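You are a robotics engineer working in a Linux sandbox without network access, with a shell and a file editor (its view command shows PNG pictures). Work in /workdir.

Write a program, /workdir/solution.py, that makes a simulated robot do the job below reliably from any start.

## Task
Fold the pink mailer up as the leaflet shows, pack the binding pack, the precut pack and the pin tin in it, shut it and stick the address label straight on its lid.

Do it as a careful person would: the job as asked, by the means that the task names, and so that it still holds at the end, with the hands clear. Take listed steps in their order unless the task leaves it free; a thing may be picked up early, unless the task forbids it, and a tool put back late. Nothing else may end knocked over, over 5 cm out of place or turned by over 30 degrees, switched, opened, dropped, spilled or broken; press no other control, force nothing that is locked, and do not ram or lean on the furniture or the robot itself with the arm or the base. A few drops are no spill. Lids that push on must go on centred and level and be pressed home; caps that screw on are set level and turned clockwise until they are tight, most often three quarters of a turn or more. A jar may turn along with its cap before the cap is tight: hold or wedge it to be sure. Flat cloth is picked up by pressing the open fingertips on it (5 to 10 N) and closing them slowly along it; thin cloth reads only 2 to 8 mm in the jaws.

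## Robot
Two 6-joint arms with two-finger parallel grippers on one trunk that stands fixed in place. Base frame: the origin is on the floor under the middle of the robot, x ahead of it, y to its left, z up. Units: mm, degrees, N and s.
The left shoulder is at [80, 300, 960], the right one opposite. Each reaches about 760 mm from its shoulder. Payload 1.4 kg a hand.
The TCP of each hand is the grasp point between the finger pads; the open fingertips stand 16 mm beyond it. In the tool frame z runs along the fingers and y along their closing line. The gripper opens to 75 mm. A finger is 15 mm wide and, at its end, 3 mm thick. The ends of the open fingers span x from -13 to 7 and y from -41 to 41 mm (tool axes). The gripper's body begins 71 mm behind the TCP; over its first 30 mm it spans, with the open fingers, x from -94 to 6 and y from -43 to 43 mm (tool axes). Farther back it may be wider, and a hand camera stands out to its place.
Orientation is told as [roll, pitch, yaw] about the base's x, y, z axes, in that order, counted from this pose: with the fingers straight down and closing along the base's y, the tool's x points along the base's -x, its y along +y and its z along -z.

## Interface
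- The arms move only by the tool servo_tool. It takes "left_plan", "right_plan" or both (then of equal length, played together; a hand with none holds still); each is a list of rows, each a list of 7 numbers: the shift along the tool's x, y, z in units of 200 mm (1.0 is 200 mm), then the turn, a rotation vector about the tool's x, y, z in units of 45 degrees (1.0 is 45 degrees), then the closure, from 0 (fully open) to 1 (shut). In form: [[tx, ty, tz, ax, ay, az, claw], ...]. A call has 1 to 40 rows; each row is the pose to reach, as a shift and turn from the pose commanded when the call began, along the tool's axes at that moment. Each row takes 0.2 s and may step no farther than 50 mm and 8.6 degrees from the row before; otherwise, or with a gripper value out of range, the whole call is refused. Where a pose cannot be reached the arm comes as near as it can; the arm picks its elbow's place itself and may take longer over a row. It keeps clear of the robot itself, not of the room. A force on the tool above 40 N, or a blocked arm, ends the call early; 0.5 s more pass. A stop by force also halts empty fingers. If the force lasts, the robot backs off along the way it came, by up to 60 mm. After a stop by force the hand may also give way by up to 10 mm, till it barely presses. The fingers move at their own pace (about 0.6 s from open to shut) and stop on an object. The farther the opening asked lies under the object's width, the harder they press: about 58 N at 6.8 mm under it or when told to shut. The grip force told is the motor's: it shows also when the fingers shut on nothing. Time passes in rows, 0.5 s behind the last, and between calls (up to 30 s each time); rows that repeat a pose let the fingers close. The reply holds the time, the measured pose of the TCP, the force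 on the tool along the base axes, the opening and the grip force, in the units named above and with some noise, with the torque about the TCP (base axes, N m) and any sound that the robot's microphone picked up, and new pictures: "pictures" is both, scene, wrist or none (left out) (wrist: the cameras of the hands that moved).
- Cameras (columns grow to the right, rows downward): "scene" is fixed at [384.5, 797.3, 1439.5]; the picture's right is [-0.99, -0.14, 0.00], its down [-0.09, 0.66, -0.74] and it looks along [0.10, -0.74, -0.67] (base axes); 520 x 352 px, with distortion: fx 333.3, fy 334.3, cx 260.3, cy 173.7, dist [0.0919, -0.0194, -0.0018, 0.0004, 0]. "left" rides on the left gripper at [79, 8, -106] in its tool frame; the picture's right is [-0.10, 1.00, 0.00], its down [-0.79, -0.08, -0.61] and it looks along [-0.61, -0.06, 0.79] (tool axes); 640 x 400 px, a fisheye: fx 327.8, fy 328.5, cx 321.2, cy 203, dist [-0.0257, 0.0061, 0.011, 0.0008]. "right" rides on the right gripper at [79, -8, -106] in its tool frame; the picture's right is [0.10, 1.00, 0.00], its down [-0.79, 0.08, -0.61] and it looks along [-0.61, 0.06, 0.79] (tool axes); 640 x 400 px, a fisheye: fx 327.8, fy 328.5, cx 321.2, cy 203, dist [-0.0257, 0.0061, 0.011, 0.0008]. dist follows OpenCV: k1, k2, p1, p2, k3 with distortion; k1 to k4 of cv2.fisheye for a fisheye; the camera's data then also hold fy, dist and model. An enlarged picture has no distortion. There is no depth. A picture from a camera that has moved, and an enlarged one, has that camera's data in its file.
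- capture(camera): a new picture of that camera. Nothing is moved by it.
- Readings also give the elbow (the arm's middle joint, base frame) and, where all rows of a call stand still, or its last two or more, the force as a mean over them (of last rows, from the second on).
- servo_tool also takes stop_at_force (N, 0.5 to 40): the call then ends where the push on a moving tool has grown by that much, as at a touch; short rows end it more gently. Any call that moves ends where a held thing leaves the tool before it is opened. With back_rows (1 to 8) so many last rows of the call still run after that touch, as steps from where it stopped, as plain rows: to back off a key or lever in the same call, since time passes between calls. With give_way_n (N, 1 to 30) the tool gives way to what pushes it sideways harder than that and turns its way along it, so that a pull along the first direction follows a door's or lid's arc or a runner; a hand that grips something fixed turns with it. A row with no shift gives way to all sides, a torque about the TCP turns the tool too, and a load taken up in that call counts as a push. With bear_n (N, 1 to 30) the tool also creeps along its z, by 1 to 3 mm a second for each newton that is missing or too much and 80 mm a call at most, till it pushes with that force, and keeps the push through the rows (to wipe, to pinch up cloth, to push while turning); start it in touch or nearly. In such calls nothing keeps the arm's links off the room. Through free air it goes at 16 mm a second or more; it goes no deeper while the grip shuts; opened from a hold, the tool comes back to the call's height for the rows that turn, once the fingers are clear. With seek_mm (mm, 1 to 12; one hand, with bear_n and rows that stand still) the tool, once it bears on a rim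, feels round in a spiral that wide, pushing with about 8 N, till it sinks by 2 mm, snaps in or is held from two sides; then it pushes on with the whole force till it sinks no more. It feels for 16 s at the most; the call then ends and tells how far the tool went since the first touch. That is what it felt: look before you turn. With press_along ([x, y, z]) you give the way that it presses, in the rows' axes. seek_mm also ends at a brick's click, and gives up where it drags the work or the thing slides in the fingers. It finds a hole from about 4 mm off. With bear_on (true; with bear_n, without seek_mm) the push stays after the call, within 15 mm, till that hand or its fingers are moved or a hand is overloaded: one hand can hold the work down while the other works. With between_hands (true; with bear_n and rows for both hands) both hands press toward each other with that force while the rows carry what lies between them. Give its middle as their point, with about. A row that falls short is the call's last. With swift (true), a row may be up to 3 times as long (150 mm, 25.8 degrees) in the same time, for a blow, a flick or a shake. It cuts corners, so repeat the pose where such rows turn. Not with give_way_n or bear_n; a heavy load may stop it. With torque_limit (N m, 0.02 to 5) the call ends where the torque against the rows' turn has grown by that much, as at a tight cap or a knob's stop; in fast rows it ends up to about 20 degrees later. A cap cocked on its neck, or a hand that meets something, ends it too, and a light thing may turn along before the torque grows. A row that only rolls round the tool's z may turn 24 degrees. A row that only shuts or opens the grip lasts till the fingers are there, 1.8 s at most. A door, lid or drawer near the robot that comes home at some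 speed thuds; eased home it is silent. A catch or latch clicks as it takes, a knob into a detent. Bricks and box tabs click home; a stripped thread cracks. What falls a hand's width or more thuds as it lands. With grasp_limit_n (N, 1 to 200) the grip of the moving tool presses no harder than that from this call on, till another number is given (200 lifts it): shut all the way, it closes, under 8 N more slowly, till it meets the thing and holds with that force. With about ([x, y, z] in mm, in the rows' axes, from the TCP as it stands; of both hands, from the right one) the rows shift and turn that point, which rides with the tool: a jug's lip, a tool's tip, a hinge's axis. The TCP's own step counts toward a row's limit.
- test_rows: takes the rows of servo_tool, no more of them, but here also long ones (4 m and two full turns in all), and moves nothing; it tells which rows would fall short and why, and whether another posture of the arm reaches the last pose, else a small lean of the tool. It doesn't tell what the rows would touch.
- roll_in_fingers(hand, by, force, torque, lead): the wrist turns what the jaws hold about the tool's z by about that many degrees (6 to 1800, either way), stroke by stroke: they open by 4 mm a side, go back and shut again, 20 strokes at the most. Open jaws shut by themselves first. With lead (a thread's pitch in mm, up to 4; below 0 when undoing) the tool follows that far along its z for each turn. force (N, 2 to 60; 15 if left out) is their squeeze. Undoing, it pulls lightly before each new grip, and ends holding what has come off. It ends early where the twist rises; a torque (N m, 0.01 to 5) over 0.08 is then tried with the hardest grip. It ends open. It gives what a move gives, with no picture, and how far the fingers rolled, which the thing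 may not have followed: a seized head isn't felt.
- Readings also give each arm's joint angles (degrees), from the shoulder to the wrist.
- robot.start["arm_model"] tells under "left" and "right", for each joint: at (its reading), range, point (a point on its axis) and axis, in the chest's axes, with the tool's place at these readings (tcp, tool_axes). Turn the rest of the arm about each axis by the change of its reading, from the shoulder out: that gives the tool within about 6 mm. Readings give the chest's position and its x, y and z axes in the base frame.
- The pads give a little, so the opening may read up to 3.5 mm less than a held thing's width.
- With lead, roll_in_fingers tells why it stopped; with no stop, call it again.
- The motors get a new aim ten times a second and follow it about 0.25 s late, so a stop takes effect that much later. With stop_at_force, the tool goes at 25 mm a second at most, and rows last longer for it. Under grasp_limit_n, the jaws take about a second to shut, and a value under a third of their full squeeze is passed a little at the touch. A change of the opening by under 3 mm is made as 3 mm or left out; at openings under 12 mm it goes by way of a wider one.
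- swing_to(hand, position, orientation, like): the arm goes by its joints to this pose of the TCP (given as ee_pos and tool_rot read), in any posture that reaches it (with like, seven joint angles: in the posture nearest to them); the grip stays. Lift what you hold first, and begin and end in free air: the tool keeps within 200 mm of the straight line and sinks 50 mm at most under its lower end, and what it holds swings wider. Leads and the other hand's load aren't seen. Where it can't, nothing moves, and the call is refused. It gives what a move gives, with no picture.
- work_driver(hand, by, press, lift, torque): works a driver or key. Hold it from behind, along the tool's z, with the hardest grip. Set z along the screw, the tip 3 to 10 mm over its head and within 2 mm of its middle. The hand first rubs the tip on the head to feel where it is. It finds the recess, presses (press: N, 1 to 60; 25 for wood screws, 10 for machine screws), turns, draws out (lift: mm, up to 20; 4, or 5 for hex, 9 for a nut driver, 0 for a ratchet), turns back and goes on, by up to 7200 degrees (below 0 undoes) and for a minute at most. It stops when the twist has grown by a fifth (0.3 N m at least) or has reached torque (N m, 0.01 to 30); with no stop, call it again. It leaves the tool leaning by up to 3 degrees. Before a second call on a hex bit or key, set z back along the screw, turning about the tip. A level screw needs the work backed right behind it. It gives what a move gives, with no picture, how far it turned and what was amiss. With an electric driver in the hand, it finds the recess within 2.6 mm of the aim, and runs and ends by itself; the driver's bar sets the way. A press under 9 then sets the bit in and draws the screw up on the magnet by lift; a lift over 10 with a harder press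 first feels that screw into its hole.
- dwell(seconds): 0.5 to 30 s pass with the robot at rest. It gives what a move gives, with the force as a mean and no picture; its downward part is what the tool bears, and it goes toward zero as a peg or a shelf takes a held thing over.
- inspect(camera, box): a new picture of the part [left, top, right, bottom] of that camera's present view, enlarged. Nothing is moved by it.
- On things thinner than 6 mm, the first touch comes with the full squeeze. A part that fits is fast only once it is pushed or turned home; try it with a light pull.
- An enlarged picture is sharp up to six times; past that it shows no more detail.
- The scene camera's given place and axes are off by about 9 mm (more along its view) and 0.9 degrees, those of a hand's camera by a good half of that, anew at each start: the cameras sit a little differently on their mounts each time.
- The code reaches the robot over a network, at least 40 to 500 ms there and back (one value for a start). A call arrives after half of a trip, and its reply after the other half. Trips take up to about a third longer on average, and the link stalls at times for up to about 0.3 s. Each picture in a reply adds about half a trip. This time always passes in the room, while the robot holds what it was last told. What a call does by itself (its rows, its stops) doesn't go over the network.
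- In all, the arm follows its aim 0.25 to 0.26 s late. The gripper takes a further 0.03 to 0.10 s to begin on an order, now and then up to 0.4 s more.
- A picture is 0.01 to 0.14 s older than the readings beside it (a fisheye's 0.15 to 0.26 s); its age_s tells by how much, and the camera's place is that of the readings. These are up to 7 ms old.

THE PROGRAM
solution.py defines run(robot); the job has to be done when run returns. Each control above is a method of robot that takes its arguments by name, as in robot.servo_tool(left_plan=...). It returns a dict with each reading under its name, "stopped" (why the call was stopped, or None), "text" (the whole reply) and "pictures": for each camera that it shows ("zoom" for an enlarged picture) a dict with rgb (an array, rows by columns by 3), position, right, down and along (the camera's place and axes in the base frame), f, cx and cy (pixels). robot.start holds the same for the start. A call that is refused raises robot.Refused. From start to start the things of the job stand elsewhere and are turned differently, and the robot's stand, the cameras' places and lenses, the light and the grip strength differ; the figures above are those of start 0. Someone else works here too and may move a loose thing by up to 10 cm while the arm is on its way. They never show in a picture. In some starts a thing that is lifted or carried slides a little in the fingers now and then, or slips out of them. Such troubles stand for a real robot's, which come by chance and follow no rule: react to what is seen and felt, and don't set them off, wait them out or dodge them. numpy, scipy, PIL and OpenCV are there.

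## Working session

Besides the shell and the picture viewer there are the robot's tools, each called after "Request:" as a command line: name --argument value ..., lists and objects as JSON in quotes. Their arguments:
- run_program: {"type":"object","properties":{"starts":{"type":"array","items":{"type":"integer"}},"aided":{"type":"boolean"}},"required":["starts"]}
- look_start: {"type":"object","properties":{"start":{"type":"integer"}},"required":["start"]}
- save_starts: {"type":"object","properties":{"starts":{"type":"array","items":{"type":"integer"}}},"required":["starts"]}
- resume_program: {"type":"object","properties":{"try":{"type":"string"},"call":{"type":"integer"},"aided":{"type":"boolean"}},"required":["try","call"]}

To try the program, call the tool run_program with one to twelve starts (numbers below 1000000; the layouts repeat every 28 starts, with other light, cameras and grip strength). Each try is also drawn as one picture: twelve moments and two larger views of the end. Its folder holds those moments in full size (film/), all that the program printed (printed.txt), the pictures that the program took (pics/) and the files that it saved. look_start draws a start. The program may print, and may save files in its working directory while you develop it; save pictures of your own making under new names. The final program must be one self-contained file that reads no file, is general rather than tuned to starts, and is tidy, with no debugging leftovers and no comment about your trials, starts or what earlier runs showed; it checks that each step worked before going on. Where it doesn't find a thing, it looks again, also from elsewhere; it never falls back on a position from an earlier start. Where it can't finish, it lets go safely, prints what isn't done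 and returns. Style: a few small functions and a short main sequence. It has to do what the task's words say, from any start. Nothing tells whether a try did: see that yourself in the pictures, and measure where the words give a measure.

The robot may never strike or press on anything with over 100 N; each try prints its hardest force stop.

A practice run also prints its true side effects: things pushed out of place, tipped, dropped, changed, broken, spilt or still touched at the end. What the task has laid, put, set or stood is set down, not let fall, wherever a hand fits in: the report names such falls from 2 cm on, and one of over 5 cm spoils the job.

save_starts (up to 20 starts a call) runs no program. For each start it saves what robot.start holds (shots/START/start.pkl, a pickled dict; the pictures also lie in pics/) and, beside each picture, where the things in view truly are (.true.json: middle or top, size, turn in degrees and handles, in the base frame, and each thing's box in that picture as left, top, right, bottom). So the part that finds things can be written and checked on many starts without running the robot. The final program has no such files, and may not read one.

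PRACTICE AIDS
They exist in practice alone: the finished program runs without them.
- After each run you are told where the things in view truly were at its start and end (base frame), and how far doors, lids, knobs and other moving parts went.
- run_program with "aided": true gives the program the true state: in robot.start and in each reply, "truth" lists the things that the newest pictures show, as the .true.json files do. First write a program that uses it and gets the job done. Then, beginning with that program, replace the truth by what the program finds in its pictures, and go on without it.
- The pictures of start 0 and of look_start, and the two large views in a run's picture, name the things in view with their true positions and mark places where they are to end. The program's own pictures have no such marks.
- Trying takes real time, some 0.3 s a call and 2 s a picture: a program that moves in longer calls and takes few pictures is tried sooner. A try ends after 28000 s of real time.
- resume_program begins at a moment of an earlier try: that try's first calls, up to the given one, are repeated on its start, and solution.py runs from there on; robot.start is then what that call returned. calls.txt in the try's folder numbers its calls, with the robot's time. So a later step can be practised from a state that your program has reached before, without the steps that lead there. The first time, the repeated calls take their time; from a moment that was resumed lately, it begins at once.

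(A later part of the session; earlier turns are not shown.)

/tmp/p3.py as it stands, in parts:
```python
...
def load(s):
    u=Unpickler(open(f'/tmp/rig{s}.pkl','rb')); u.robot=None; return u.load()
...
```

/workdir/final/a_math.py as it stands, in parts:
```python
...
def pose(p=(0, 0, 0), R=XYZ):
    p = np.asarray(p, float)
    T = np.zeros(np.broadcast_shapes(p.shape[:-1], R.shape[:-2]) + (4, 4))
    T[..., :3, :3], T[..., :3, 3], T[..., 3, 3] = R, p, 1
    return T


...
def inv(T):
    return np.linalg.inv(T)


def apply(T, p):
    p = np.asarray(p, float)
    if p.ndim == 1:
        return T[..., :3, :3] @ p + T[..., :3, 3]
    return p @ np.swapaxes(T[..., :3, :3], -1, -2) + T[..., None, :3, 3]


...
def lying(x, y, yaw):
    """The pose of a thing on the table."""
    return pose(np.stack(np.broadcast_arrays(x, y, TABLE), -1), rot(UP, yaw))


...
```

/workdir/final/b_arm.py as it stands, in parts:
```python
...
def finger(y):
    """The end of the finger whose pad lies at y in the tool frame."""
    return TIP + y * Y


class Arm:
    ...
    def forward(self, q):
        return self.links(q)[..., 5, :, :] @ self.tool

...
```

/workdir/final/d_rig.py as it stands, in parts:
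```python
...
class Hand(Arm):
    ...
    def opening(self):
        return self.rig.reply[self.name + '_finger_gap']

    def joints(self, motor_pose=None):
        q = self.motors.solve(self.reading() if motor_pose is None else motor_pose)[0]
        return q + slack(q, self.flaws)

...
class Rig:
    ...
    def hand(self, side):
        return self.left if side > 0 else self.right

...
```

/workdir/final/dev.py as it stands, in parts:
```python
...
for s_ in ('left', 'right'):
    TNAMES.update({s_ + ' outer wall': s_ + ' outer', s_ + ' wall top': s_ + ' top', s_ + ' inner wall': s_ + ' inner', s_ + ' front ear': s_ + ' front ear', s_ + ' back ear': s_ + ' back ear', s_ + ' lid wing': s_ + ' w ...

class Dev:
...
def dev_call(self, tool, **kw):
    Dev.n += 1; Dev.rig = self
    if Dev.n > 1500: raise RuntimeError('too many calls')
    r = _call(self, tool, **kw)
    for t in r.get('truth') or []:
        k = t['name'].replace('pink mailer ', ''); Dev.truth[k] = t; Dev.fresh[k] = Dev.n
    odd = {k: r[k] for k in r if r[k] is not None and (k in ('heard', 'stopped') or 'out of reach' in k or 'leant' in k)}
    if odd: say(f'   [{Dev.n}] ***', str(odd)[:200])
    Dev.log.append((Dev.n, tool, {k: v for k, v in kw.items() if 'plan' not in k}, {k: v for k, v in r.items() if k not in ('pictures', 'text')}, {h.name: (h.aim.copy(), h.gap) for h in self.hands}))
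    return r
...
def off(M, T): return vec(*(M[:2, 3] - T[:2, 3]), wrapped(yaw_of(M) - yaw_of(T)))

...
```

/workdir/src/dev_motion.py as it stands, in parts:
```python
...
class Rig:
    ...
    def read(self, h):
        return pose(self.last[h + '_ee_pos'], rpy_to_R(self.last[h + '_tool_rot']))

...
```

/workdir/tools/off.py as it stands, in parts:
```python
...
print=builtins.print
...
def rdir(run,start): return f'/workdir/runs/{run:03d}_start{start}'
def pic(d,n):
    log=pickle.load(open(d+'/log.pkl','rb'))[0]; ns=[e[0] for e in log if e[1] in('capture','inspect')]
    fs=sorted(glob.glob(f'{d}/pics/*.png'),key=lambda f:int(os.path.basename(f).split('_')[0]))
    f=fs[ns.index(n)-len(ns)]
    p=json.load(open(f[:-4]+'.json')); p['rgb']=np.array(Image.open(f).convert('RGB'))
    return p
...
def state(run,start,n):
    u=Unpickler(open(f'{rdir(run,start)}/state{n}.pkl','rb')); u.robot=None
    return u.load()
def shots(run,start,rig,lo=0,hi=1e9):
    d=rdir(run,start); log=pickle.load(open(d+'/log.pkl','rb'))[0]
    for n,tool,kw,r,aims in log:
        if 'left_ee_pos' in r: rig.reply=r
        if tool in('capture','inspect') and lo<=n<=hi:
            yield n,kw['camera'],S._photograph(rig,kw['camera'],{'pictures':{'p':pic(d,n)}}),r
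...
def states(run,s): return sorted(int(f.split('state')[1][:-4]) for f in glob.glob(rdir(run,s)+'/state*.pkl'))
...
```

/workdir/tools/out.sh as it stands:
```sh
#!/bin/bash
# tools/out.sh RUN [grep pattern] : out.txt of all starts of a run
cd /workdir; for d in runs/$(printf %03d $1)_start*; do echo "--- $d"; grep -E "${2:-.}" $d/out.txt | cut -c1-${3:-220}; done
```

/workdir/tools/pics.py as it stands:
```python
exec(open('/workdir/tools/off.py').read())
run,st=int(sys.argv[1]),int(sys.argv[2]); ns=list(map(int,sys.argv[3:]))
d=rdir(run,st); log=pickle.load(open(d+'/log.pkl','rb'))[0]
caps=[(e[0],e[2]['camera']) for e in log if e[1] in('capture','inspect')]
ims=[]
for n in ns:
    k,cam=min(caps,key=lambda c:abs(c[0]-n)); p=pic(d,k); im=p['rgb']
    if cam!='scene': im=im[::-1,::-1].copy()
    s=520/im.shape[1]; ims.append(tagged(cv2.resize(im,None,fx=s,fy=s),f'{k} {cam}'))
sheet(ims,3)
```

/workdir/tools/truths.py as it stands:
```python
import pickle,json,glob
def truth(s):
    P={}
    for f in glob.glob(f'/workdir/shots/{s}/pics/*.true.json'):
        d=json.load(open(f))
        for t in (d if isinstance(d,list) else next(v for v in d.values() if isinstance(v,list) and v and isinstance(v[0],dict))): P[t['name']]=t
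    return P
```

```bash
cd /workdir && grep -A8 "== 9" runs/068_start20/out.txt | cut -c1-250; grep -A4 "== 9" runs/068_start1/out.txt | cut -c1-250; grep -A12 "== 15" runs/068_start4/out.txt | cut -c1-200; python3 tools/pics.py 68 20 669 671 672 673 675
```

```text
== 9 pack the precut pack done: call 666 t=1212 cpu=47 mem=311
[667] look 100/0.88 true [412   0 741 -75   0] off [-2.2 12.5  1.9] li=94(40) lt=85(17) lo=90(86) lbe=90(85) ri=92(89) back=86 lid=-41
[675] LOOK FAILED true [412   0 741 -75   0] off [-2.2 12.5  1.9] li=94(40) lt=85(17) lo=90(86) lbe=90(85) ri=92(89) back=86 lid=-41
   [675] !!! the mailer does not look as it should ['fold_tuck:1917', 'hold_lid:1882', 'take_hold:1557', 'approach:1541', 'look:2227', 'look:843']
[684] look 121/0.94 true [412   0 741 -75   0] off [-1.4 12.5  2. ] li=94(40) lt=85(17) lo=90(85) lbe=90(85) rt=88(92) ri=92(89) back=86 lid=-41
[685] look 121/0.94 true [412   0 741 -75   0] off [-1.3 12.   2. ] li=94(40) lt=85(17) lo=90(85) lbe=90(85) rt=88(92) ri=92(89) back=86 lid=-41
[693] LOOK FAILED true [412   0 741 -75   0] off [-1.3 12.   2. ] li=94(40) lt=85(17) lo=90(85) lbe=90(85) rt=88(92) ri=92(89) back=86 lid=-41
   [693] !!! the mailer does not look as it should ['fold_tuck:1917', 'hold_lid:1882', 'take_hold:1557', 'approach:1541', 'look:2227', 'look:843']
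[702] look 122/0.94 true [412   0 741 -75   0] off [-1.4 11.9  2. ] li=94(40) lt=85(17) lo=90(84) lbe=90(85) rt=88(92) ri=92(89) back=86 lid=-41
== 9 pack the precut pack done: call 721 t=1380 cpu=73 mem=311
[727] look 248/0.69 true [426 -14 741 -75   0] off [-1.8  0.8  0.5] lid=-45 rt=88(92) ri=92(85)
[735] LOOK FAILED true [426 -14 741 -75   0] off [-1.8  0.8  0.5] lid=-45 rt=88(92) ri=92(85)
   [735] !!! the mailer does not look as it should ['fold_tuck:1917', 'hold_lid:1882', 'take_hold:1557', 'approach:1541', 'look:2227', 'look:843']
[744] look 103/0.73 true [426 -14 741 -75   0] off [-2.5  0.8  0.5] lid=-45 rt=88(92) ri=92(85)
== 15 press the label down done: call 933 t=1829 cpu=82 mem=311
[941] look 71/0.68 true [438 -43 741 -79   0] off [ 1.4 -5.9 -0.7] lw=91 rt=87(94) lid=91 tuck=88 rw=90
[941] label [441.0, -40.0, 802.0] -78.0 tilt 2 in box [-2.4  3.5 62. ] 1.0 off [ 1.4 -4.5 -4.1] 0.16 gap 6.4
   [941] !!! the label is not seen on the lid ['check_label:2102']
[950] look 99/0.98 true [438 -43 741 -79   0] off [ 1.4 -5.2 -0.5] lw=91 rt=87(94) lid=91 tuck=88 rw=90
[955] look 60/0.71 true [438 -43 741 -79   0] off [-0.2 -8.  -1.3] lw=91 rt=87(94) lid=91 tuck=88 rw=90
[955] label [441.0, -40.0, 802.0] -78.0 tilt 2 in box [-2.4  3.5 62. ] 1.0 off [-0.2 -5.7 -3.1] 0.32 gap 21.4
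   [955] !!! the label is not seen on the lid ['check_label:2102']
[964] look 97/0.98 true [438 -43 741 -79   0] off [ 1.4 -5.3 -0.5] lw=91 rt=87(94) lid=91 tuck=88 rw=90
[972] look 96/0.69 true [438 -43 741 -79   0] off [ 0.5 -6.  -1.1] lw=91 rt=87(94) lid=91 tuck=88 rw=90
[972] label [441.0, -40.0, 802.0] -78.0 tilt 2 in box [-2.4  3.5 62. ] 1.0 off [ 0.5 -4.  -2.9] 0.15 gap 36.4
   [972] !!! the label is not seen on the lid ['check_label:2102']
== FAILED in check lid and label at call 980: Failed('check_label failed 3 times') ['attempt:2144']
```

View /workdir/view/a.png

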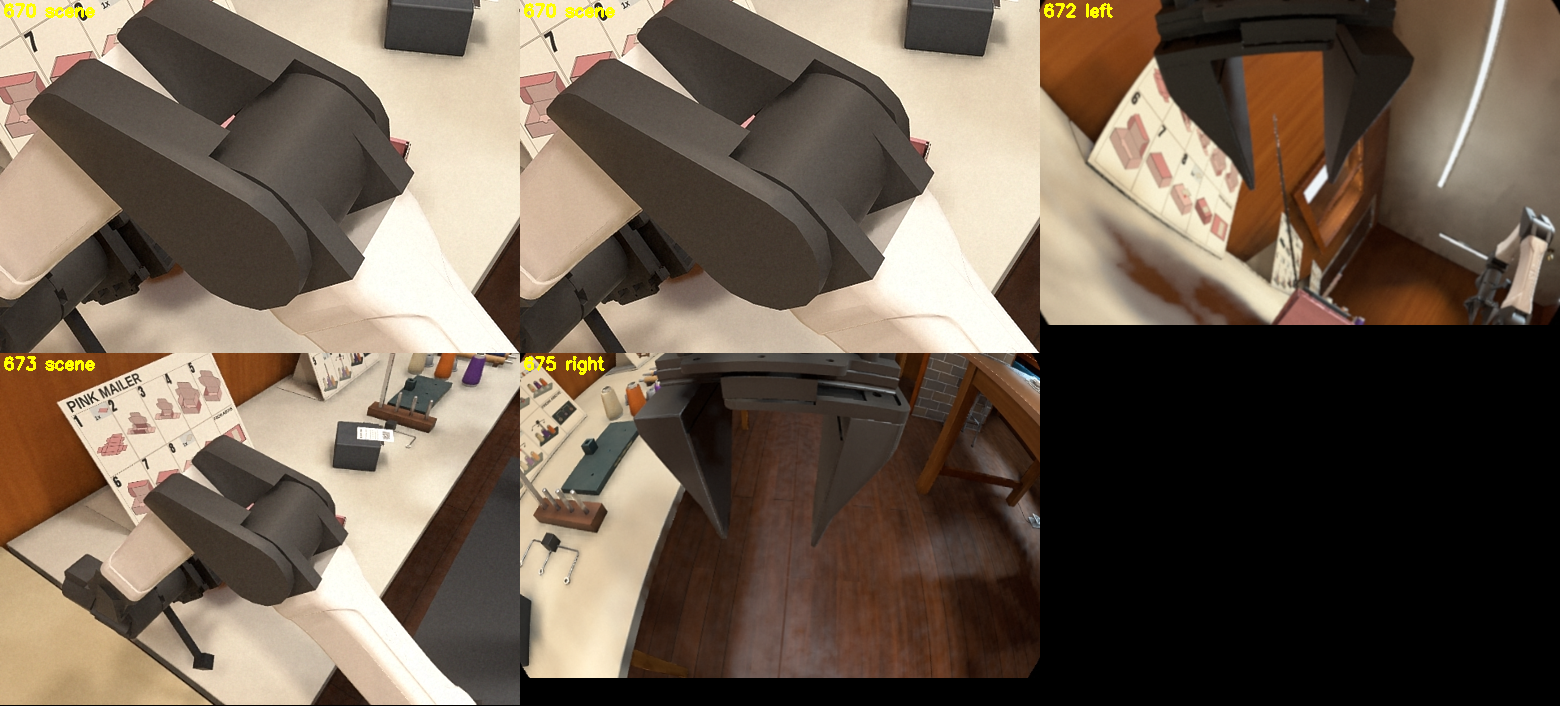

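```bash
cd /workdir && for s in 14 23 2 20; do echo "--- $s"; awk '/^== 4 /{p=1} /^== 6 /{p=0} p' runs/068_start$s/out.txt | sed -e 's/true \[[^]]*\]//' -e 's/off \[[^]]*\]//' -e 's/(the readings are.*//' | cut -c1-170 | head -$([ $s = 2 ] && echo 30 || echo 17); done
```

```text
--- 14
== 4 raise the back wall done: call 483 t=894 cpu=24 mem=311
[488] look 257/0.91   rbe=-37 lid=-38(-43) lbe=-37(-41)
[503] peek push_ear   rbe=-37 lfe=150(45) lid=-38(-43) lbe=-37(-41)
[508] look 310/0.88   rbe=-37(-41) lid=-38(-43) lbe=-37
[526] peek push_ear   rbe=-37(-41) back=84(87) lid=-38(-43) lbe=143(45)
[531] look 356/0.88   rbe=-37(-43) back=84 lid=-38(-43) lbe=86
[536] peek get_under_side   front=86(89) rt=3 rbe=-36(-43) back=84 lid=-38(-43) lbe=86
[539] peek fold_side   rbe=-36(-43) lo=21(0) back=84 lid=-38(-43) lbe=86 lt=9(0) li=9(0)
[556] peek fold_side   rbe=-36(-43) lfe=119(90) lo=91(30) back=84 lid=-38(-43) lbe=101(88) lt=82(30) li=8(30)
   [561] *** {'stopped': 'stopped in row 2 (left hand): the force on the tool passed its limit at 40 N 
   [561] !!! stopped in row 2 (left hand): the force on the tool passed its limit at 40 N 
[572] look 156/0.85   front=82(87) rbe=-33 lo=52(59) back=85 lid=-42 lbe=86 lt=54(28) li=6(45)
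[577] look 215/0.73   front=82 rbe=-33 lo=52 back=85 lid=-42 lbe=86 lt=54(27) li=6(34)
[588] look 125/0.84   rbe=-33 lo=52 back=85 lid=-42 lbe=86 lt=54(22) li=6(37)
[593] peek get_under_side   front=86 rt=3 rbe=-33 lo=52 back=85 lid=-42 lbe=86 lt=54(22) li=6(37)
[596] peek fold_side   rbe=-33 lo=52 back=85 lid=-42 lbe=86 lt=54(22) li=6(37)
[613] peek fold_side   rbe=-33 lfe=127(90) lo=61(30) lid=-42 lbe=124(87) lt=94(30) li=16(30)
--- 23
== 4 raise the back wall done: call 405 t=871 cpu=28 mem=311
[410] look 186/0.73   lbe=-18 back=82 rbe=-18 lid=-36
[425] peek push_ear   lbe=-18 lfe=149(45) back=82 rbe=-18 lid=-36
[430] look 262/0.73   lbe=-18 back=82 rbe=-18 lid=-36
[446] peek push_ear   lbe=140(45) back=78(83) rbe=-18 lid=-36
[451] look 268/0.83   lbe=84 back=78 rbe=-18 lid=-36
[456] peek get_under_side   lbe=84 back=78 front=86 rbe=-17 lid=-36
[459] peek fold_side   lo=20(0) lt=10(0) li=10(0) lbe=84 back=78 rbe=-15(-18) lid=-36
[476] peek fold_side   lo=90(30) lt=46(30) li=112(30) lbe=89(85) back=80 rbe=-15(-18) lid=-36
[486] look 253/0.81   lo=51 lt=32(52) li=71(51) lbe=84 back=82 rbe=-15 lid=-36
   [486] !!! the left outer crease stands at 52 degrees ['build_side:1826', 'fold_side:1811', 'check:1592']
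[497] look 182/0.77   lo=51 lt=32(53) li=71(56) lbe=84 back=82 front=83(88) rbe=-15 lid=-38
[502] look 212/0.73   lo=51 lt=32(53) li=71(55) lbe=84 back=82 front=83(86) rbe=-15 lid=-38
[511] look 162/0.79   lo=51 lt=32(53) li=71(55) lbe=84 back=82 rbe=-15 lid=-38
[516] peek get_under_side   lo=51 lt=32(53) li=71(55) lbe=84 rt=3 back=82 front=86 rbe=-15 lid=-38
[519] peek fold_side   lo=51 lt=32(53) li=71(55) lbe=84 back=81 rbe=-15 lid=-38
[536] peek fold_side   lo=61(30) lt=29 li=87(30) lbe=135(85) lfe=136(88) back=86(82) rbe=-15 lid=-38
--- 2
== 4 raise the back wall done: call 422 t=824 cpu=23 mem=311
[427] look 186/0.81   rbe=-42(-37) lid=-42 lbe=-42
[442] peek push_ear   rbe=-42(-37) lfe=147(45) lid=-42 lbe=-42
[447] look 285/0.82   rbe=-42(-37) lid=-42 lbe=-42
[465] peek push_ear   rbe=-42(-37) back=84(90) lid=-42 lbe=145(45)
[470] look 276/0.80   rbe=-42(-37) back=84 lid=-42 lbe=88(91)
[475] peek get_under_side   rbe=-41(-37) front=86 back=85 lid=-42 lbe=88(91)
[478] peek fold_side   rbe=-41(-37) back=85 lid=-42 lo=20(0) lt=11(0) li=10(0) lbe=88(91)
[495] peek fold_side   rbe=-41(-37) lid=-42 lo=89(30) lt=101(30) li=61(30)
   [498] *** {'heard': 'click, click'}
[503] look 245/0.88   rbe=-41 lid=-42(-45)
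== 5 build the left wall done: call 503 t=987 cpu=25 mem=311
[508] look 252/0.85   rbe=-41 lid=-42(-45)
[521] look 106/0.91   rbe=-41 lid=-45
[536] peek push_ear   rfe=146(45) rbe=-39 lid=-45
[541] look 262/0.87   rbe=-39 lid=-45
[559] peek push_ear   rbe=141(45) lid=-45
[564] look 220/0.88   rbe=85 lid=-45
[569] peek get_under_side   rbe=85 lid=-45
[572] peek fold_side   ri=8(0) rt=9(0) ro=20(0) rbe=85 lid=-45
[589] peek fold_side   ri=2(30) rt=92(30) rfe=91(88) ro=90(30) rbe=92(87) lid=-45
   [593] *** {'stopped': 'stopped in row 4 (right hand): the force on the tool passed its limit at 40 N 
   [593] !!! stopped in row 4 (right hand): the force on the tool passed its limit at 40 N 
[604] look 105/0.83   ri=2(42) rt=60(22) ro=51 rbe=86 lid=-46
[609] look 177/0.79   ri=2(43) rt=60(22) ro=51 rbe=86 lid=-46
[619] look 88/0.87   ri=2(41) rt=60(23) ro=51 rbe=86 lid=-46
[624] peek get_under_side   ri=2(41) rt=60(23) ro=51 rbe=86 lid=-46
[627] peek fold_side   ri=2(41) rt=60(23) ro=51 rbe=86 lid=-46
[644] peek fold_side   ri=12(30) rt=158(30) rfe=99(88) ro=-0(30) rbe=99(87) lid=-46
[654] look 159/0.72   ri=14(61) rt=141(42) ro=12(17) rbe=85 lid=-46
--- 20
== 4 raise the back wall done: call 392 t=717 cpu=26 mem=311
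[397] look 199/0.83   lbe=-30 rbe=-30 back=85 lid=-38(-42)
[412] peek push_ear   lfe=147(45) lbe=-30 rbe=-30 back=85 lid=-38(-42)
[417] look 282/0.79   lbe=-30 rbe=-30 back=85 lid=-38
[434] peek push_ear   lbe=143(45) rbe=-30 back=82(86) lid=-38
[439] look 277/0.91   lbe=86 rbe=-30 back=82 lid=-40
[444] peek get_under_side   lbe=86 rbe=-29 back=82 lid=-40
[447] peek fold_side   li=9(0) lt=10(0) lo=21(0) lbe=86 rbe=-29 back=82 lid=-40
[464] peek fold_side   li=73(30) lt=89(30) lo=89(30) rbe=-29 back=84 lid=-40
[474] look 310/0.90   li=95(31) lt=84(19) rbe=-27 back=84 lid=-40
== 5 build the left wall done: call 474 t=874 cpu=29 mem=311
[479] look 297/0.88   li=95(37) lt=84(13) rbe=-27 back=84 lid=-40
[493] look 102/0.82   li=96(37) lt=85(13) rbe=-27 back=84 lid=-41
[508] peek push_ear   li=96(37) lt=85(13) rfe=151(45) rbe=-27 back=84 lid=-41
[513] look 228/0.78   li=96(37) lt=85(14) rbe=-27 back=84 lid=-41
[530] peek push_ear   li=95(37) lt=85(14) rbe=141(45) back=84 lid=-41
[535] look 193/0.82   li=95(37) lt=85(14) rbe=85 back=84 lid=-41
```

```bash
cd /workdir && for s in 1 13 16 4 6; do echo "--- $s"; awk '/^== 4 /{p=1} /^== 6 /{p=0} p' runs/068_start$s/out.txt | grep -E "fold_side|get_under|click|!!!" | sed -e 's/true \[[^]]*\]//' -e 's/off \[[^]]*\]//' -e 's/([-0-9]*)//g' -e 's/peek//' | cut -c1-130 ; done; grep -h "^\[.*front" runs/068_start*/out.txt | grep "^\[[0-9. -]*\] [0-9]* \[(" | cut -c1-220; tools/out.sh 68 "'front', "
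```

```text
--- 1
[442]  get_under_side   lid=-41 back=84 rbe=-42
[445]  fold_side   lid=-41 li=10 lt=11 back=84 lo=18 rbe=-42
[462]  fold_side   lid=-41 li=63 lt=101 back=86 lo=90 rbe=-42
   [465] *** {'heard': 'click, click'}
[536]  get_under_side   lid=-45 rbe=86
[539]  fold_side   lid=-45 rbe=86 ro=19 rt=9 ri=8
[556]  fold_side   lid=-45 ro=89 rt=101 ri=63
   [559] *** {'heard': 'click, click'}
--- 13
[467]  get_under_side   rt=3 front=86 rbe=-30 back=82 lbe=84 lid=-39
[470]  fold_side   lo=19 lt=10 li=10 rbe=-30 back=82 lbe=84 lid=-39
[487]  fold_side   lo=89 lt=92 li=71 rbe=-30 back=84 lid=-39
   [490] *** {'heard': 'click, click'}
[561]  get_under_side   rfe=85 rbe=83 lid=-42
[564]  fold_side   rfe=85 ri=8 rt=9 ro=18 rbe=83 lid=-42
[581]  fold_side   ri=63 rt=101 ro=89 rbe=90 lid=-42
   [584] *** {'heard': 'click, click'}
--- 16
[476]  get_under_side   rt=3 rbe=-33 back=83 lid=-37 front=86 lbe=84 lfe=86
[479]  fold_side   rbe=-33 back=83 lid=-37 lbe=84 lfe=86 lo=22 lt=9 li=8
[496]  fold_side   rbe=-33 back=85 lid=-37 lbe=90 lo=90 lt=98 li=66
   [499] *** {'heard': 'click, click'}
[572]  get_under_side   rbe=85 lid=-40
[575]  fold_side   ri=8 rt=9 ro=21 rbe=85 lid=-40
[592]  fold_side   ri=55 rt=104 ro=90 rbe=90 lid=-40
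   [595] *** {'heard': 'click, click'}
--- 4
[433]  get_under_side   front=86 lbe=86 back=84 rt=3 rbe=-38 lid=-40
[436]  fold_side   lo=21 lt=9 li=9 lbe=86 back=84 rbe=-38 lid=-40
[453]  fold_side   lo=89 lt=101 li=60 back=86 rbe=-38 lid=-40
   [456] *** {'heard': 'click, click'}
[526]  get_under_side   rbe=84 lid=-43
[529]  fold_side   ro=21 rt=9 ri=9 rbe=84 lid=-43
[546]  fold_side   ro=89 rt=101 ri=61 rbe=90 lid=-43
   [549] *** {'heard': 'click, click'}
--- 6
[465]  get_under_side   rt=3 rbe=-38 front=86 back=84 lid=-42 lbe=86
[468]  fold_side   rbe=-38 back=84 lid=-42 lo=21 lt=10 li=9 lbe=86
[485]  fold_side   rbe=-38 back=86 lid=-42 lo=89 lt=101 li=59
   [488] *** {'heard': 'click, click'}
[557]  get_under_side   rbe=86 lid=-42
[560]  fold_side   ri=8 rt=9 ro=20 rbe=86 lid=-42
[577]  fold_side   ri=60 rt=101 ro=89 lid=-42
   [580] *** {'heard': 'click, click'}
[201.  -0.] 320 [('front', [390, 20, 13], 1.3), ('back', [351, -4, -67], 1.2), ('left', [450, 50, -72], 2.4), ('right', [448, -6, -104], 1.3), ('lid', [421, -14, -74], 0.9)]
[310.   0.] 468 [('front', [498, 58, 13], 1.3), ('back', [407, 10, -62], 1.3), ('left', [450, 50, -72], 1.4), ('right', [450, -20, -104], 1.4), ('lid', [425, -26, -77], 1.1)]
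[254.  -0.] 426 [('front', [440, 124, 13], 1.2), ('back', [403, 24, -62], 1.4), ('left', [450, 50, -72], 1.8), ('right', [450, 100, -104], 1.6), ('lid', [411, -66, -82], 0.7)]
[247.   0.] 320 [('front', [436, 22, 13], 1.3), ('back', [405, 10, -62], 1.4), ('left', [450, 50, -72], 2.3), ('right', [450, -20, -104], 1.6), ('lid', [419, -26, -77], 0.9)]
[312.  -0.] 474 [('front', [498, 74, 13], 1.1), ('back', [415, 130, -49], 1.3), ('left', [420, 36, -72], 1.2), ('right', [450, -20, -104], 1.5), ('lid', [417, -40, -77], 0.9)]
[299.  -0.] 472 [('front', [488, 20, 13], 1.3), ('back', [405, 10, -62], 1.6), ('left', [450, 50, -72], 2.4), ('right', [444, -20, -104], 1.3), ('lid', [433, -40, -77], 0.7)]
[251.  -0.] 328 [('front', [440, 44, 13], 1.2), ('back', [405, 10, -62], 1.2), ('left', [450, 50, -72], 2.6), ('right', [450, 20, -104], 1.3), ('lid', [405, 12, -72], 0.5)]
[263.   0.] 270 [('front', [450, 8, 13], 1.2), ('back', [405, 10, -62], 1.4), ('left', [450, 50, -72], 2.6), ('right', [450, -20, -104], 1.4), ('lid', [417, -14, -74], 0.9)]
[346.   0.] 476 [('front', [534, 20, 13], 1.3), ('back', [447, 36, -57], 1.1), ('left', [450, 50, -72], 2.5), ('right', [450, -20, -104], 1.6), ('lid', [429, -40, -77], 0.8)]
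[304.   0.] 320 [('front', [492, 22, 13], 1.3), ('back', [405, 10, -62], 1.5), ('left', [450, 50, -72], 2.5), ('right', [450, -20, -104], 2.6), ('lid', [429, -40, -77], 1.0)]
[295.   0.] 318 [('front', [484, 18, 13], 1.3), ('back', [405, 10, -62], 1.2), ('left', [450, 50, -72], 2.4), ('right', [450, -20, -104], 2.6), ('lid', [415, -26, -74], 0.9)]
[185.  -0.] 472 [('front', [376, -60, 13], 1.1), ('back', [335, 10, -70], 1.0), ('left', [450, 62, -72], 1.4), ('right', [410, 100, -101], 1.3), ('lid', [373, -80, -80], -0.0)]
--- runs/068_start1
[201.  -0.] 320 [('front', [390, 20, 13], 1.3), ('back', [351, -4, -67], 1.2), ('left', [450, 50, -72], 2.4), ('right', [448, -6, -104], 1.3), ('lid', [421, -14, -74], 0.9)]
--- runs/068_start13
[310.   0.] 468 [('front', [498, 58, 13], 1.3), ('back', [407, 10, -62], 1.3), ('left', [450, 50, -72], 1.4), ('right', [450, -20, -104], 1.4), ('lid', [425, -26, -77], 1.1)]
--- runs/068_start14
[254.  -0.] 426 [('front', [440, 124, 13], 1.2), ('back', [403, 24, -62], 1.4), ('left', [450, 50, -72], 1.8), ('right', [450, 100, -104], 1.6), ('lid', [411, -66, -82], 0.7)]
--- runs/068_start16
[247.   0.] 320 [('front', [436, 22, 13], 1.3), ('back', [405, 10, -62], 1.4), ('left', [450, 50, -72], 2.3), ('right', [450, -20, -104], 1.6), ('lid', [419, -26, -77], 0.9)]
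--- runs/068_start19
[312.  -0.] 474 [('front', [498, 74, 13], 1.1), ('back', [415, 130, -49], 1.3), ('left', [420, 36, -72], 1.2), ('right', [450, -20, -104], 1.5), ('lid', [417, -40, -77], 0.9)]
--- runs/068_start2
[299.  -0.] 472 [('front', [488, 20, 13], 1.3), ('back', [405, 10, -62], 1.6), ('left', [450, 50, -72], 2.4), ('right', [444, -20, -104], 1.3), ('lid', [433, -40, -77], 0.7)]
--- runs/068_start20
[251.  -0.] 328 [('front', [440, 44, 13], 1.2), ('back', [405, 10, -62], 1.2), ('left', [450, 50, -72], 2.6), ('right', [450, 20, -104], 1.3), ('lid', [405, 12, -72], 0.5)]
--- runs/068_start23
[263.   0.] 270 [('front', [450, 8, 13], 1.2), ('back', [405, 10, -62], 1.4), ('left', [450, 50, -72], 2.6), ('right', [450, -20, -104], 1.4), ('lid', [417, -14, -74], 0.9)]
--- runs/068_start25
[346.   0.] 476 [('front', [534, 20, 13], 1.3), ('back', [447, 36, -57], 1.1), ('left', [450, 50, -72], 2.5), ('right', [450, -20, -104], 1.6), ('lid', [429, -40, -77], 0.8)]
--- runs/068_start4
[304.   0.] 320 [('front', [492, 22, 13], 1.3), ('back', [405, 10, -62], 1.5), ('left', [450, 50, -72], 2.5), ('right', [450, -20, -104], 2.6), ('lid', [429, -40, -77], 1.0)]
--- runs/068_start6
[295.   0.] 318 [('front', [484, 18, 13], 1.3), ('back', [405, 10, -62], 1.2), ('left', [450, 50, -72], 2.4), ('right', [450, -20, -104], 2.6), ('lid', [415, -26, -74], 0.9)]
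--- runs/068_start9
[185.  -0.] 472 [('front', [376, -60, 13], 1.1), ('back', [335, 10, -70], 1.0), ('left', [450, 62, -72], 1.4), ('right', [410, 100, -101], 1.3), ('lid', [373, -80, -80], -0.0)]
```

```bash
cd /workdir && for s in 1 13 14 16 2 20 23 4 6; do echo -n "$s: "; awk '/^== 3 /{p=1} /^== 4 /{p=0} p' runs/068_start$s/out.txt | tail -2 | sed -e 's/true \[[^]]*\]//' -e 's/off \[[^]]*\]//' -e 's/peek//' | cut -c1-130 | tr '\n' ' '; echo; done; cat > tools/chain.py <<'EOF'
exec(open('/workdir/tools/off.py').read())
run,st,lo,hi=map(int,sys.argv[1:5]); h=sys.argv[5]; side=1 if h=='left' else -1
rig=state(run,st,[n for n in states(run,st) if n<=lo][-1])[0]; Dev.rig=rig; hand=rig.hand(side)
log=pickle.load(open(rdir(run,st)+'/log.pkl','rb'))[0]
est=[l for l in open(rdir(run,st)+'/out.txt') if 'get_under_side' in l and abs(int(l[1:4])-lo)<12][0]
offs=np.array(est.split('off [')[1].split(']')[0].split(),float); M=None; A={}
for n,tool,kw,r,aims in log:
    T={t['name'].replace('pink mailer ',''):t for t in r.get('truth') or []}
    A|={k:t.get('now') for k,t in T.items()}
    if 'pink mailer' in T: m=T['pink mailer']; M=lying(m['centre'][0]+offs[0],m['centre'][1]+offs[1],m['yaw']+offs[2])
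    if lo<=n<=hi and 'left_ee_pos' in r:
        rig.reply=r; g=hand.opening(); P=inv(M)@hand.pose(); Q=inv(M)@hand.forward(hand.joints(aims[h][0]))
        f=lambda P,s:(lambda p:np.int32([93.3-abs(p[0]),p[2]]))(apply(P,finger(s*side*g/2)))
        print(n,'gap',g,'pad',f(P,-1),'aim',f(Q,-1),'other',f(P,1),[A.get(h+k) for k in (' outer wall',' wall top',' inner wall')],np.int32([*m['centre'],m['tilt']]))
EOF
python3 tools/chain.py 68 2 572 593 right; python3 tools/chain.py 68 4 529 549 right
```

```text
1: [379]  fold_back   lid=-76(-20) back=142(45) lbe=-41(0) rbe=-42(0) [389] look 154/0.73   lid=-41(-44) lbe=-42(-25) rbe=-42(-25) 
13: [405]  fold_back   rbe=-34(0) back=130(45) lbe=-34(0) lid=-76(-20) [415] look 142/0.73   rbe=-30 lbe=-30(-25) lid=-39 
14: [473]  fold_back   rbe=-34(0) back=155(45) lid=-76(-20) lbe=-33(0) [483] look 205/0.81   rbe=-37 lid=-38(-42) lbe=-37(-25) 
16: [414]  fold_back   rbe=-31(0) back=154(45) lid=-74(-20) lbe=-31(0) [424] look 198/0.87   rbe=-34 lid=-37 lbe=-34(-25) 
2: [412]  fold_back   rbe=-42(0) back=130(45) lid=-78(-20) lbe=-42(0) [422] look 131/0.80   rbe=-42(-36) lid=-42 lbe=-42(-25) 
20: [382]  fold_back   lbe=-30(0) rbe=-30(0) back=154(45) lid=-74(-20) [392] look 142/0.79   lbe=-30(-25) rbe=-30 lid=-38 
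23: [395]  fold_back   lbe=-28(0) back=153(45) front=90(86) rbe=-28(0) lid=-71(-20) [405] look 146/0.78   lbe=-18 back=84 front=90(86) rbe=-18 lid=-36 
4: [370]  fold_back   lbe=-38(0) back=144(45) rbe=-38(0) lid=-76(-20) [380] look 151/0.73   lbe=-39(-25) rbe=-39(-21) lid=-40 
6: [402]  fold_back   rbe=-51(0) back=143(45) lid=-80(-20) lbe=-51(0) [412] look 142/0.77   rbe=-39(-25) lid=-39(-43) lbe=-39(-25) 
573 gap 1.9 pad [-43  87] aim [-42  90] other [-45  86] [57.9, 6.8, 6.1] [446 -22 742   1]
574 gap 3.8 pad [-20  96] aim [-17  98] other [-22  93] [73.5, 6.5, 5.9] [446 -22 742   0]
575 gap 6.7 pad [ 2 94] aim [ 4 96] other [-2 90] [88.2, 6.0, 5.4] [446 -22 741   0]
576 gap 9.1 pad [21 89] aim [25 90] other [14 83] [90.4, 24.7, 13.8] [446 -22 742   0]
577 gap 22.1 pad [29 87] aim [33 85] other [10 74] [90.4, 37.2, 13.6] [446 -22 741   0]
578 gap 34.3 pad [37 83] aim [38 77] other [ 7 67] [90.4, 50.5, 10.8] [446 -22 741   0]
579 gap 46.3 pad [47 83] aim [39 68] other [ 5 65] [90.4, 57.7, 8.8] [446 -22 741   0]
580 gap 57.8 pad [55 80] aim [34 53] other [ 0 62] [90.4, 62.6, 9.8] [446 -22 741   0]
581 gap 57.6 pad [55 77] aim [30 42] other [ 0 62] [90.4, 65.3, 9.7] [446 -22 741   0]
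582 gap 57.8 pad [56 74] aim [32 35] other [ 0 62] [90.4, 68.6, 9.2] [446 -22 741   0]
583 gap 54.7 pad [54 70] aim [32 29] other [ 0 61] [90.4, 73.3, 7.7] [446 -22 741   0]
584 gap 54.7 pad [54 68] aim [32 22] other [ 0 61] [90.4, 76.9, 6.1] [446 -22 741   0]
585 gap 46.8 pad [48 66] aim [29 16] other [ 1 61] [90.4, 80.0, 4.5] [447 -22 741   0]
586 gap 40.1 pad [41 63] aim [25 10] other [ 1 60] [90.5, 83.2, 2.9] [447 -21 741   0]
587 gap 33.6 pad [34 60] aim [19  6] other [ 0 58] [90.5, 85.5, 1.8] [448 -20 741   0]
588 gap 26.2 pad [27 57] aim [12  1] other [ 1 56] [90.5, 91.9, 1.6] [449 -20 741   0]
590 gap 0.0 pad [ 4 60] aim [ 2 15] other [ 4 60] [90.5, 100.3, 1.5] [449 -20 741   0]
591 gap 0.0 pad [ 2 55] aim [-12  -7] other [ 2 55] [90.6, 102.3, 1.5] [449 -20 741   0]
592 gap 0.0 pad [ 2 54] aim [-20 -17] other [ 2 54] [90.6, 102.4, 1.5] [449 -20 741   0]
593 gap 0.0 pad [ 2 66] aim [-26 -24] other [ 2 66] [77.7, 87.4, 3.9] [452 -21 742   0]
530 gap 2.0 pad [-44  87] aim [-42  90] other [-45  86] [57.9, 6.8, 6.1] [448 -14 742   1]
531 gap 4.0 pad [-20  96] aim [-18  98] other [-22  93] [73.6, 6.8, 6.1] [448 -14 741   0]
532 gap 7.6 pad [ 3 94] aim [ 4 97] other [-1 89] [88.8, 6.1, 5.5] [448 -14 741   0]
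533 gap 11.4 pad [21 90] aim [26 92] other [13 83] [90.4, 24.8, 12.9] [448 -14 741   0]
534 gap 22.4 pad [29 87] aim [33 87] other [10 74] [90.4, 35.8, 13.3] [448 -14 741   0]
535 gap 34.2 pad [37 83] aim [38 80] other [ 7 67] [90.4, 47.0, 13.2] [448 -14 741   0]
536 gap 46.2 pad [44 79] aim [40 70] other [ 1 61] [90.4, 56.9, 12.6] [448 -14 741   0]
537 gap 58.4 pad [45 67] aim [39 59] other [-10  51] [85.5, 77.2, 12.2] [448 -14 741   0]
538 gap 58.4 pad [44 57] aim [39 51] other [-12  45] [84.3, 90.1, 11.9] [448 -14 741   0]
539 gap 55.2 pad [42 53] aim [39 45] other [-11  44] [83.2, 85.6, 22.8] [448 -14 741   0]
540 gap 55.2 pad [43 43] aim [39 35] other [-11  36] [84.3, 70.9, 49.4] [448 -14 741   0]
541 gap 55.4 pad [43 33] aim [36 26] other [-11  28] [86.5, 76.4, 52.9] [448 -14 741   0]
542 gap 47.6 pad [38 27] aim [31 21] other [-9 23] [87.7, 82.6, 55.0] [448 -14 741   0]
543 gap 39.6 pad [32 21] aim [26 16] other [-7 19] [88.7, 91.3, 55.2] [448 -14 741   0]
544 gap 32.8 pad [27 17] aim [20 12] other [-5 16] [89.1, 97.9, 56.2] [448 -14 741   0]
545 gap 25.6 pad [21 12] aim [13  7] other [-4 11] [89.3, 100.7, 60.9] [448 -14 741   0]
547 gap 5.6 pad [ 5 14] aim [ 6 15] other [ 0 14] [90.0, 73.0, 107.3] [449 -13 741   0]
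548 gap 6.2 pad [ 5 12] aim [-9 -8] other [ 0 12] [90.0, 78.7, 101.7] [449 -13 741   0]
549 gap 6.2 pad [ 5 10] aim [-17 -18] other [-1 10] [90.1, 87.7, 92.7] [449 -13 741   0]
```

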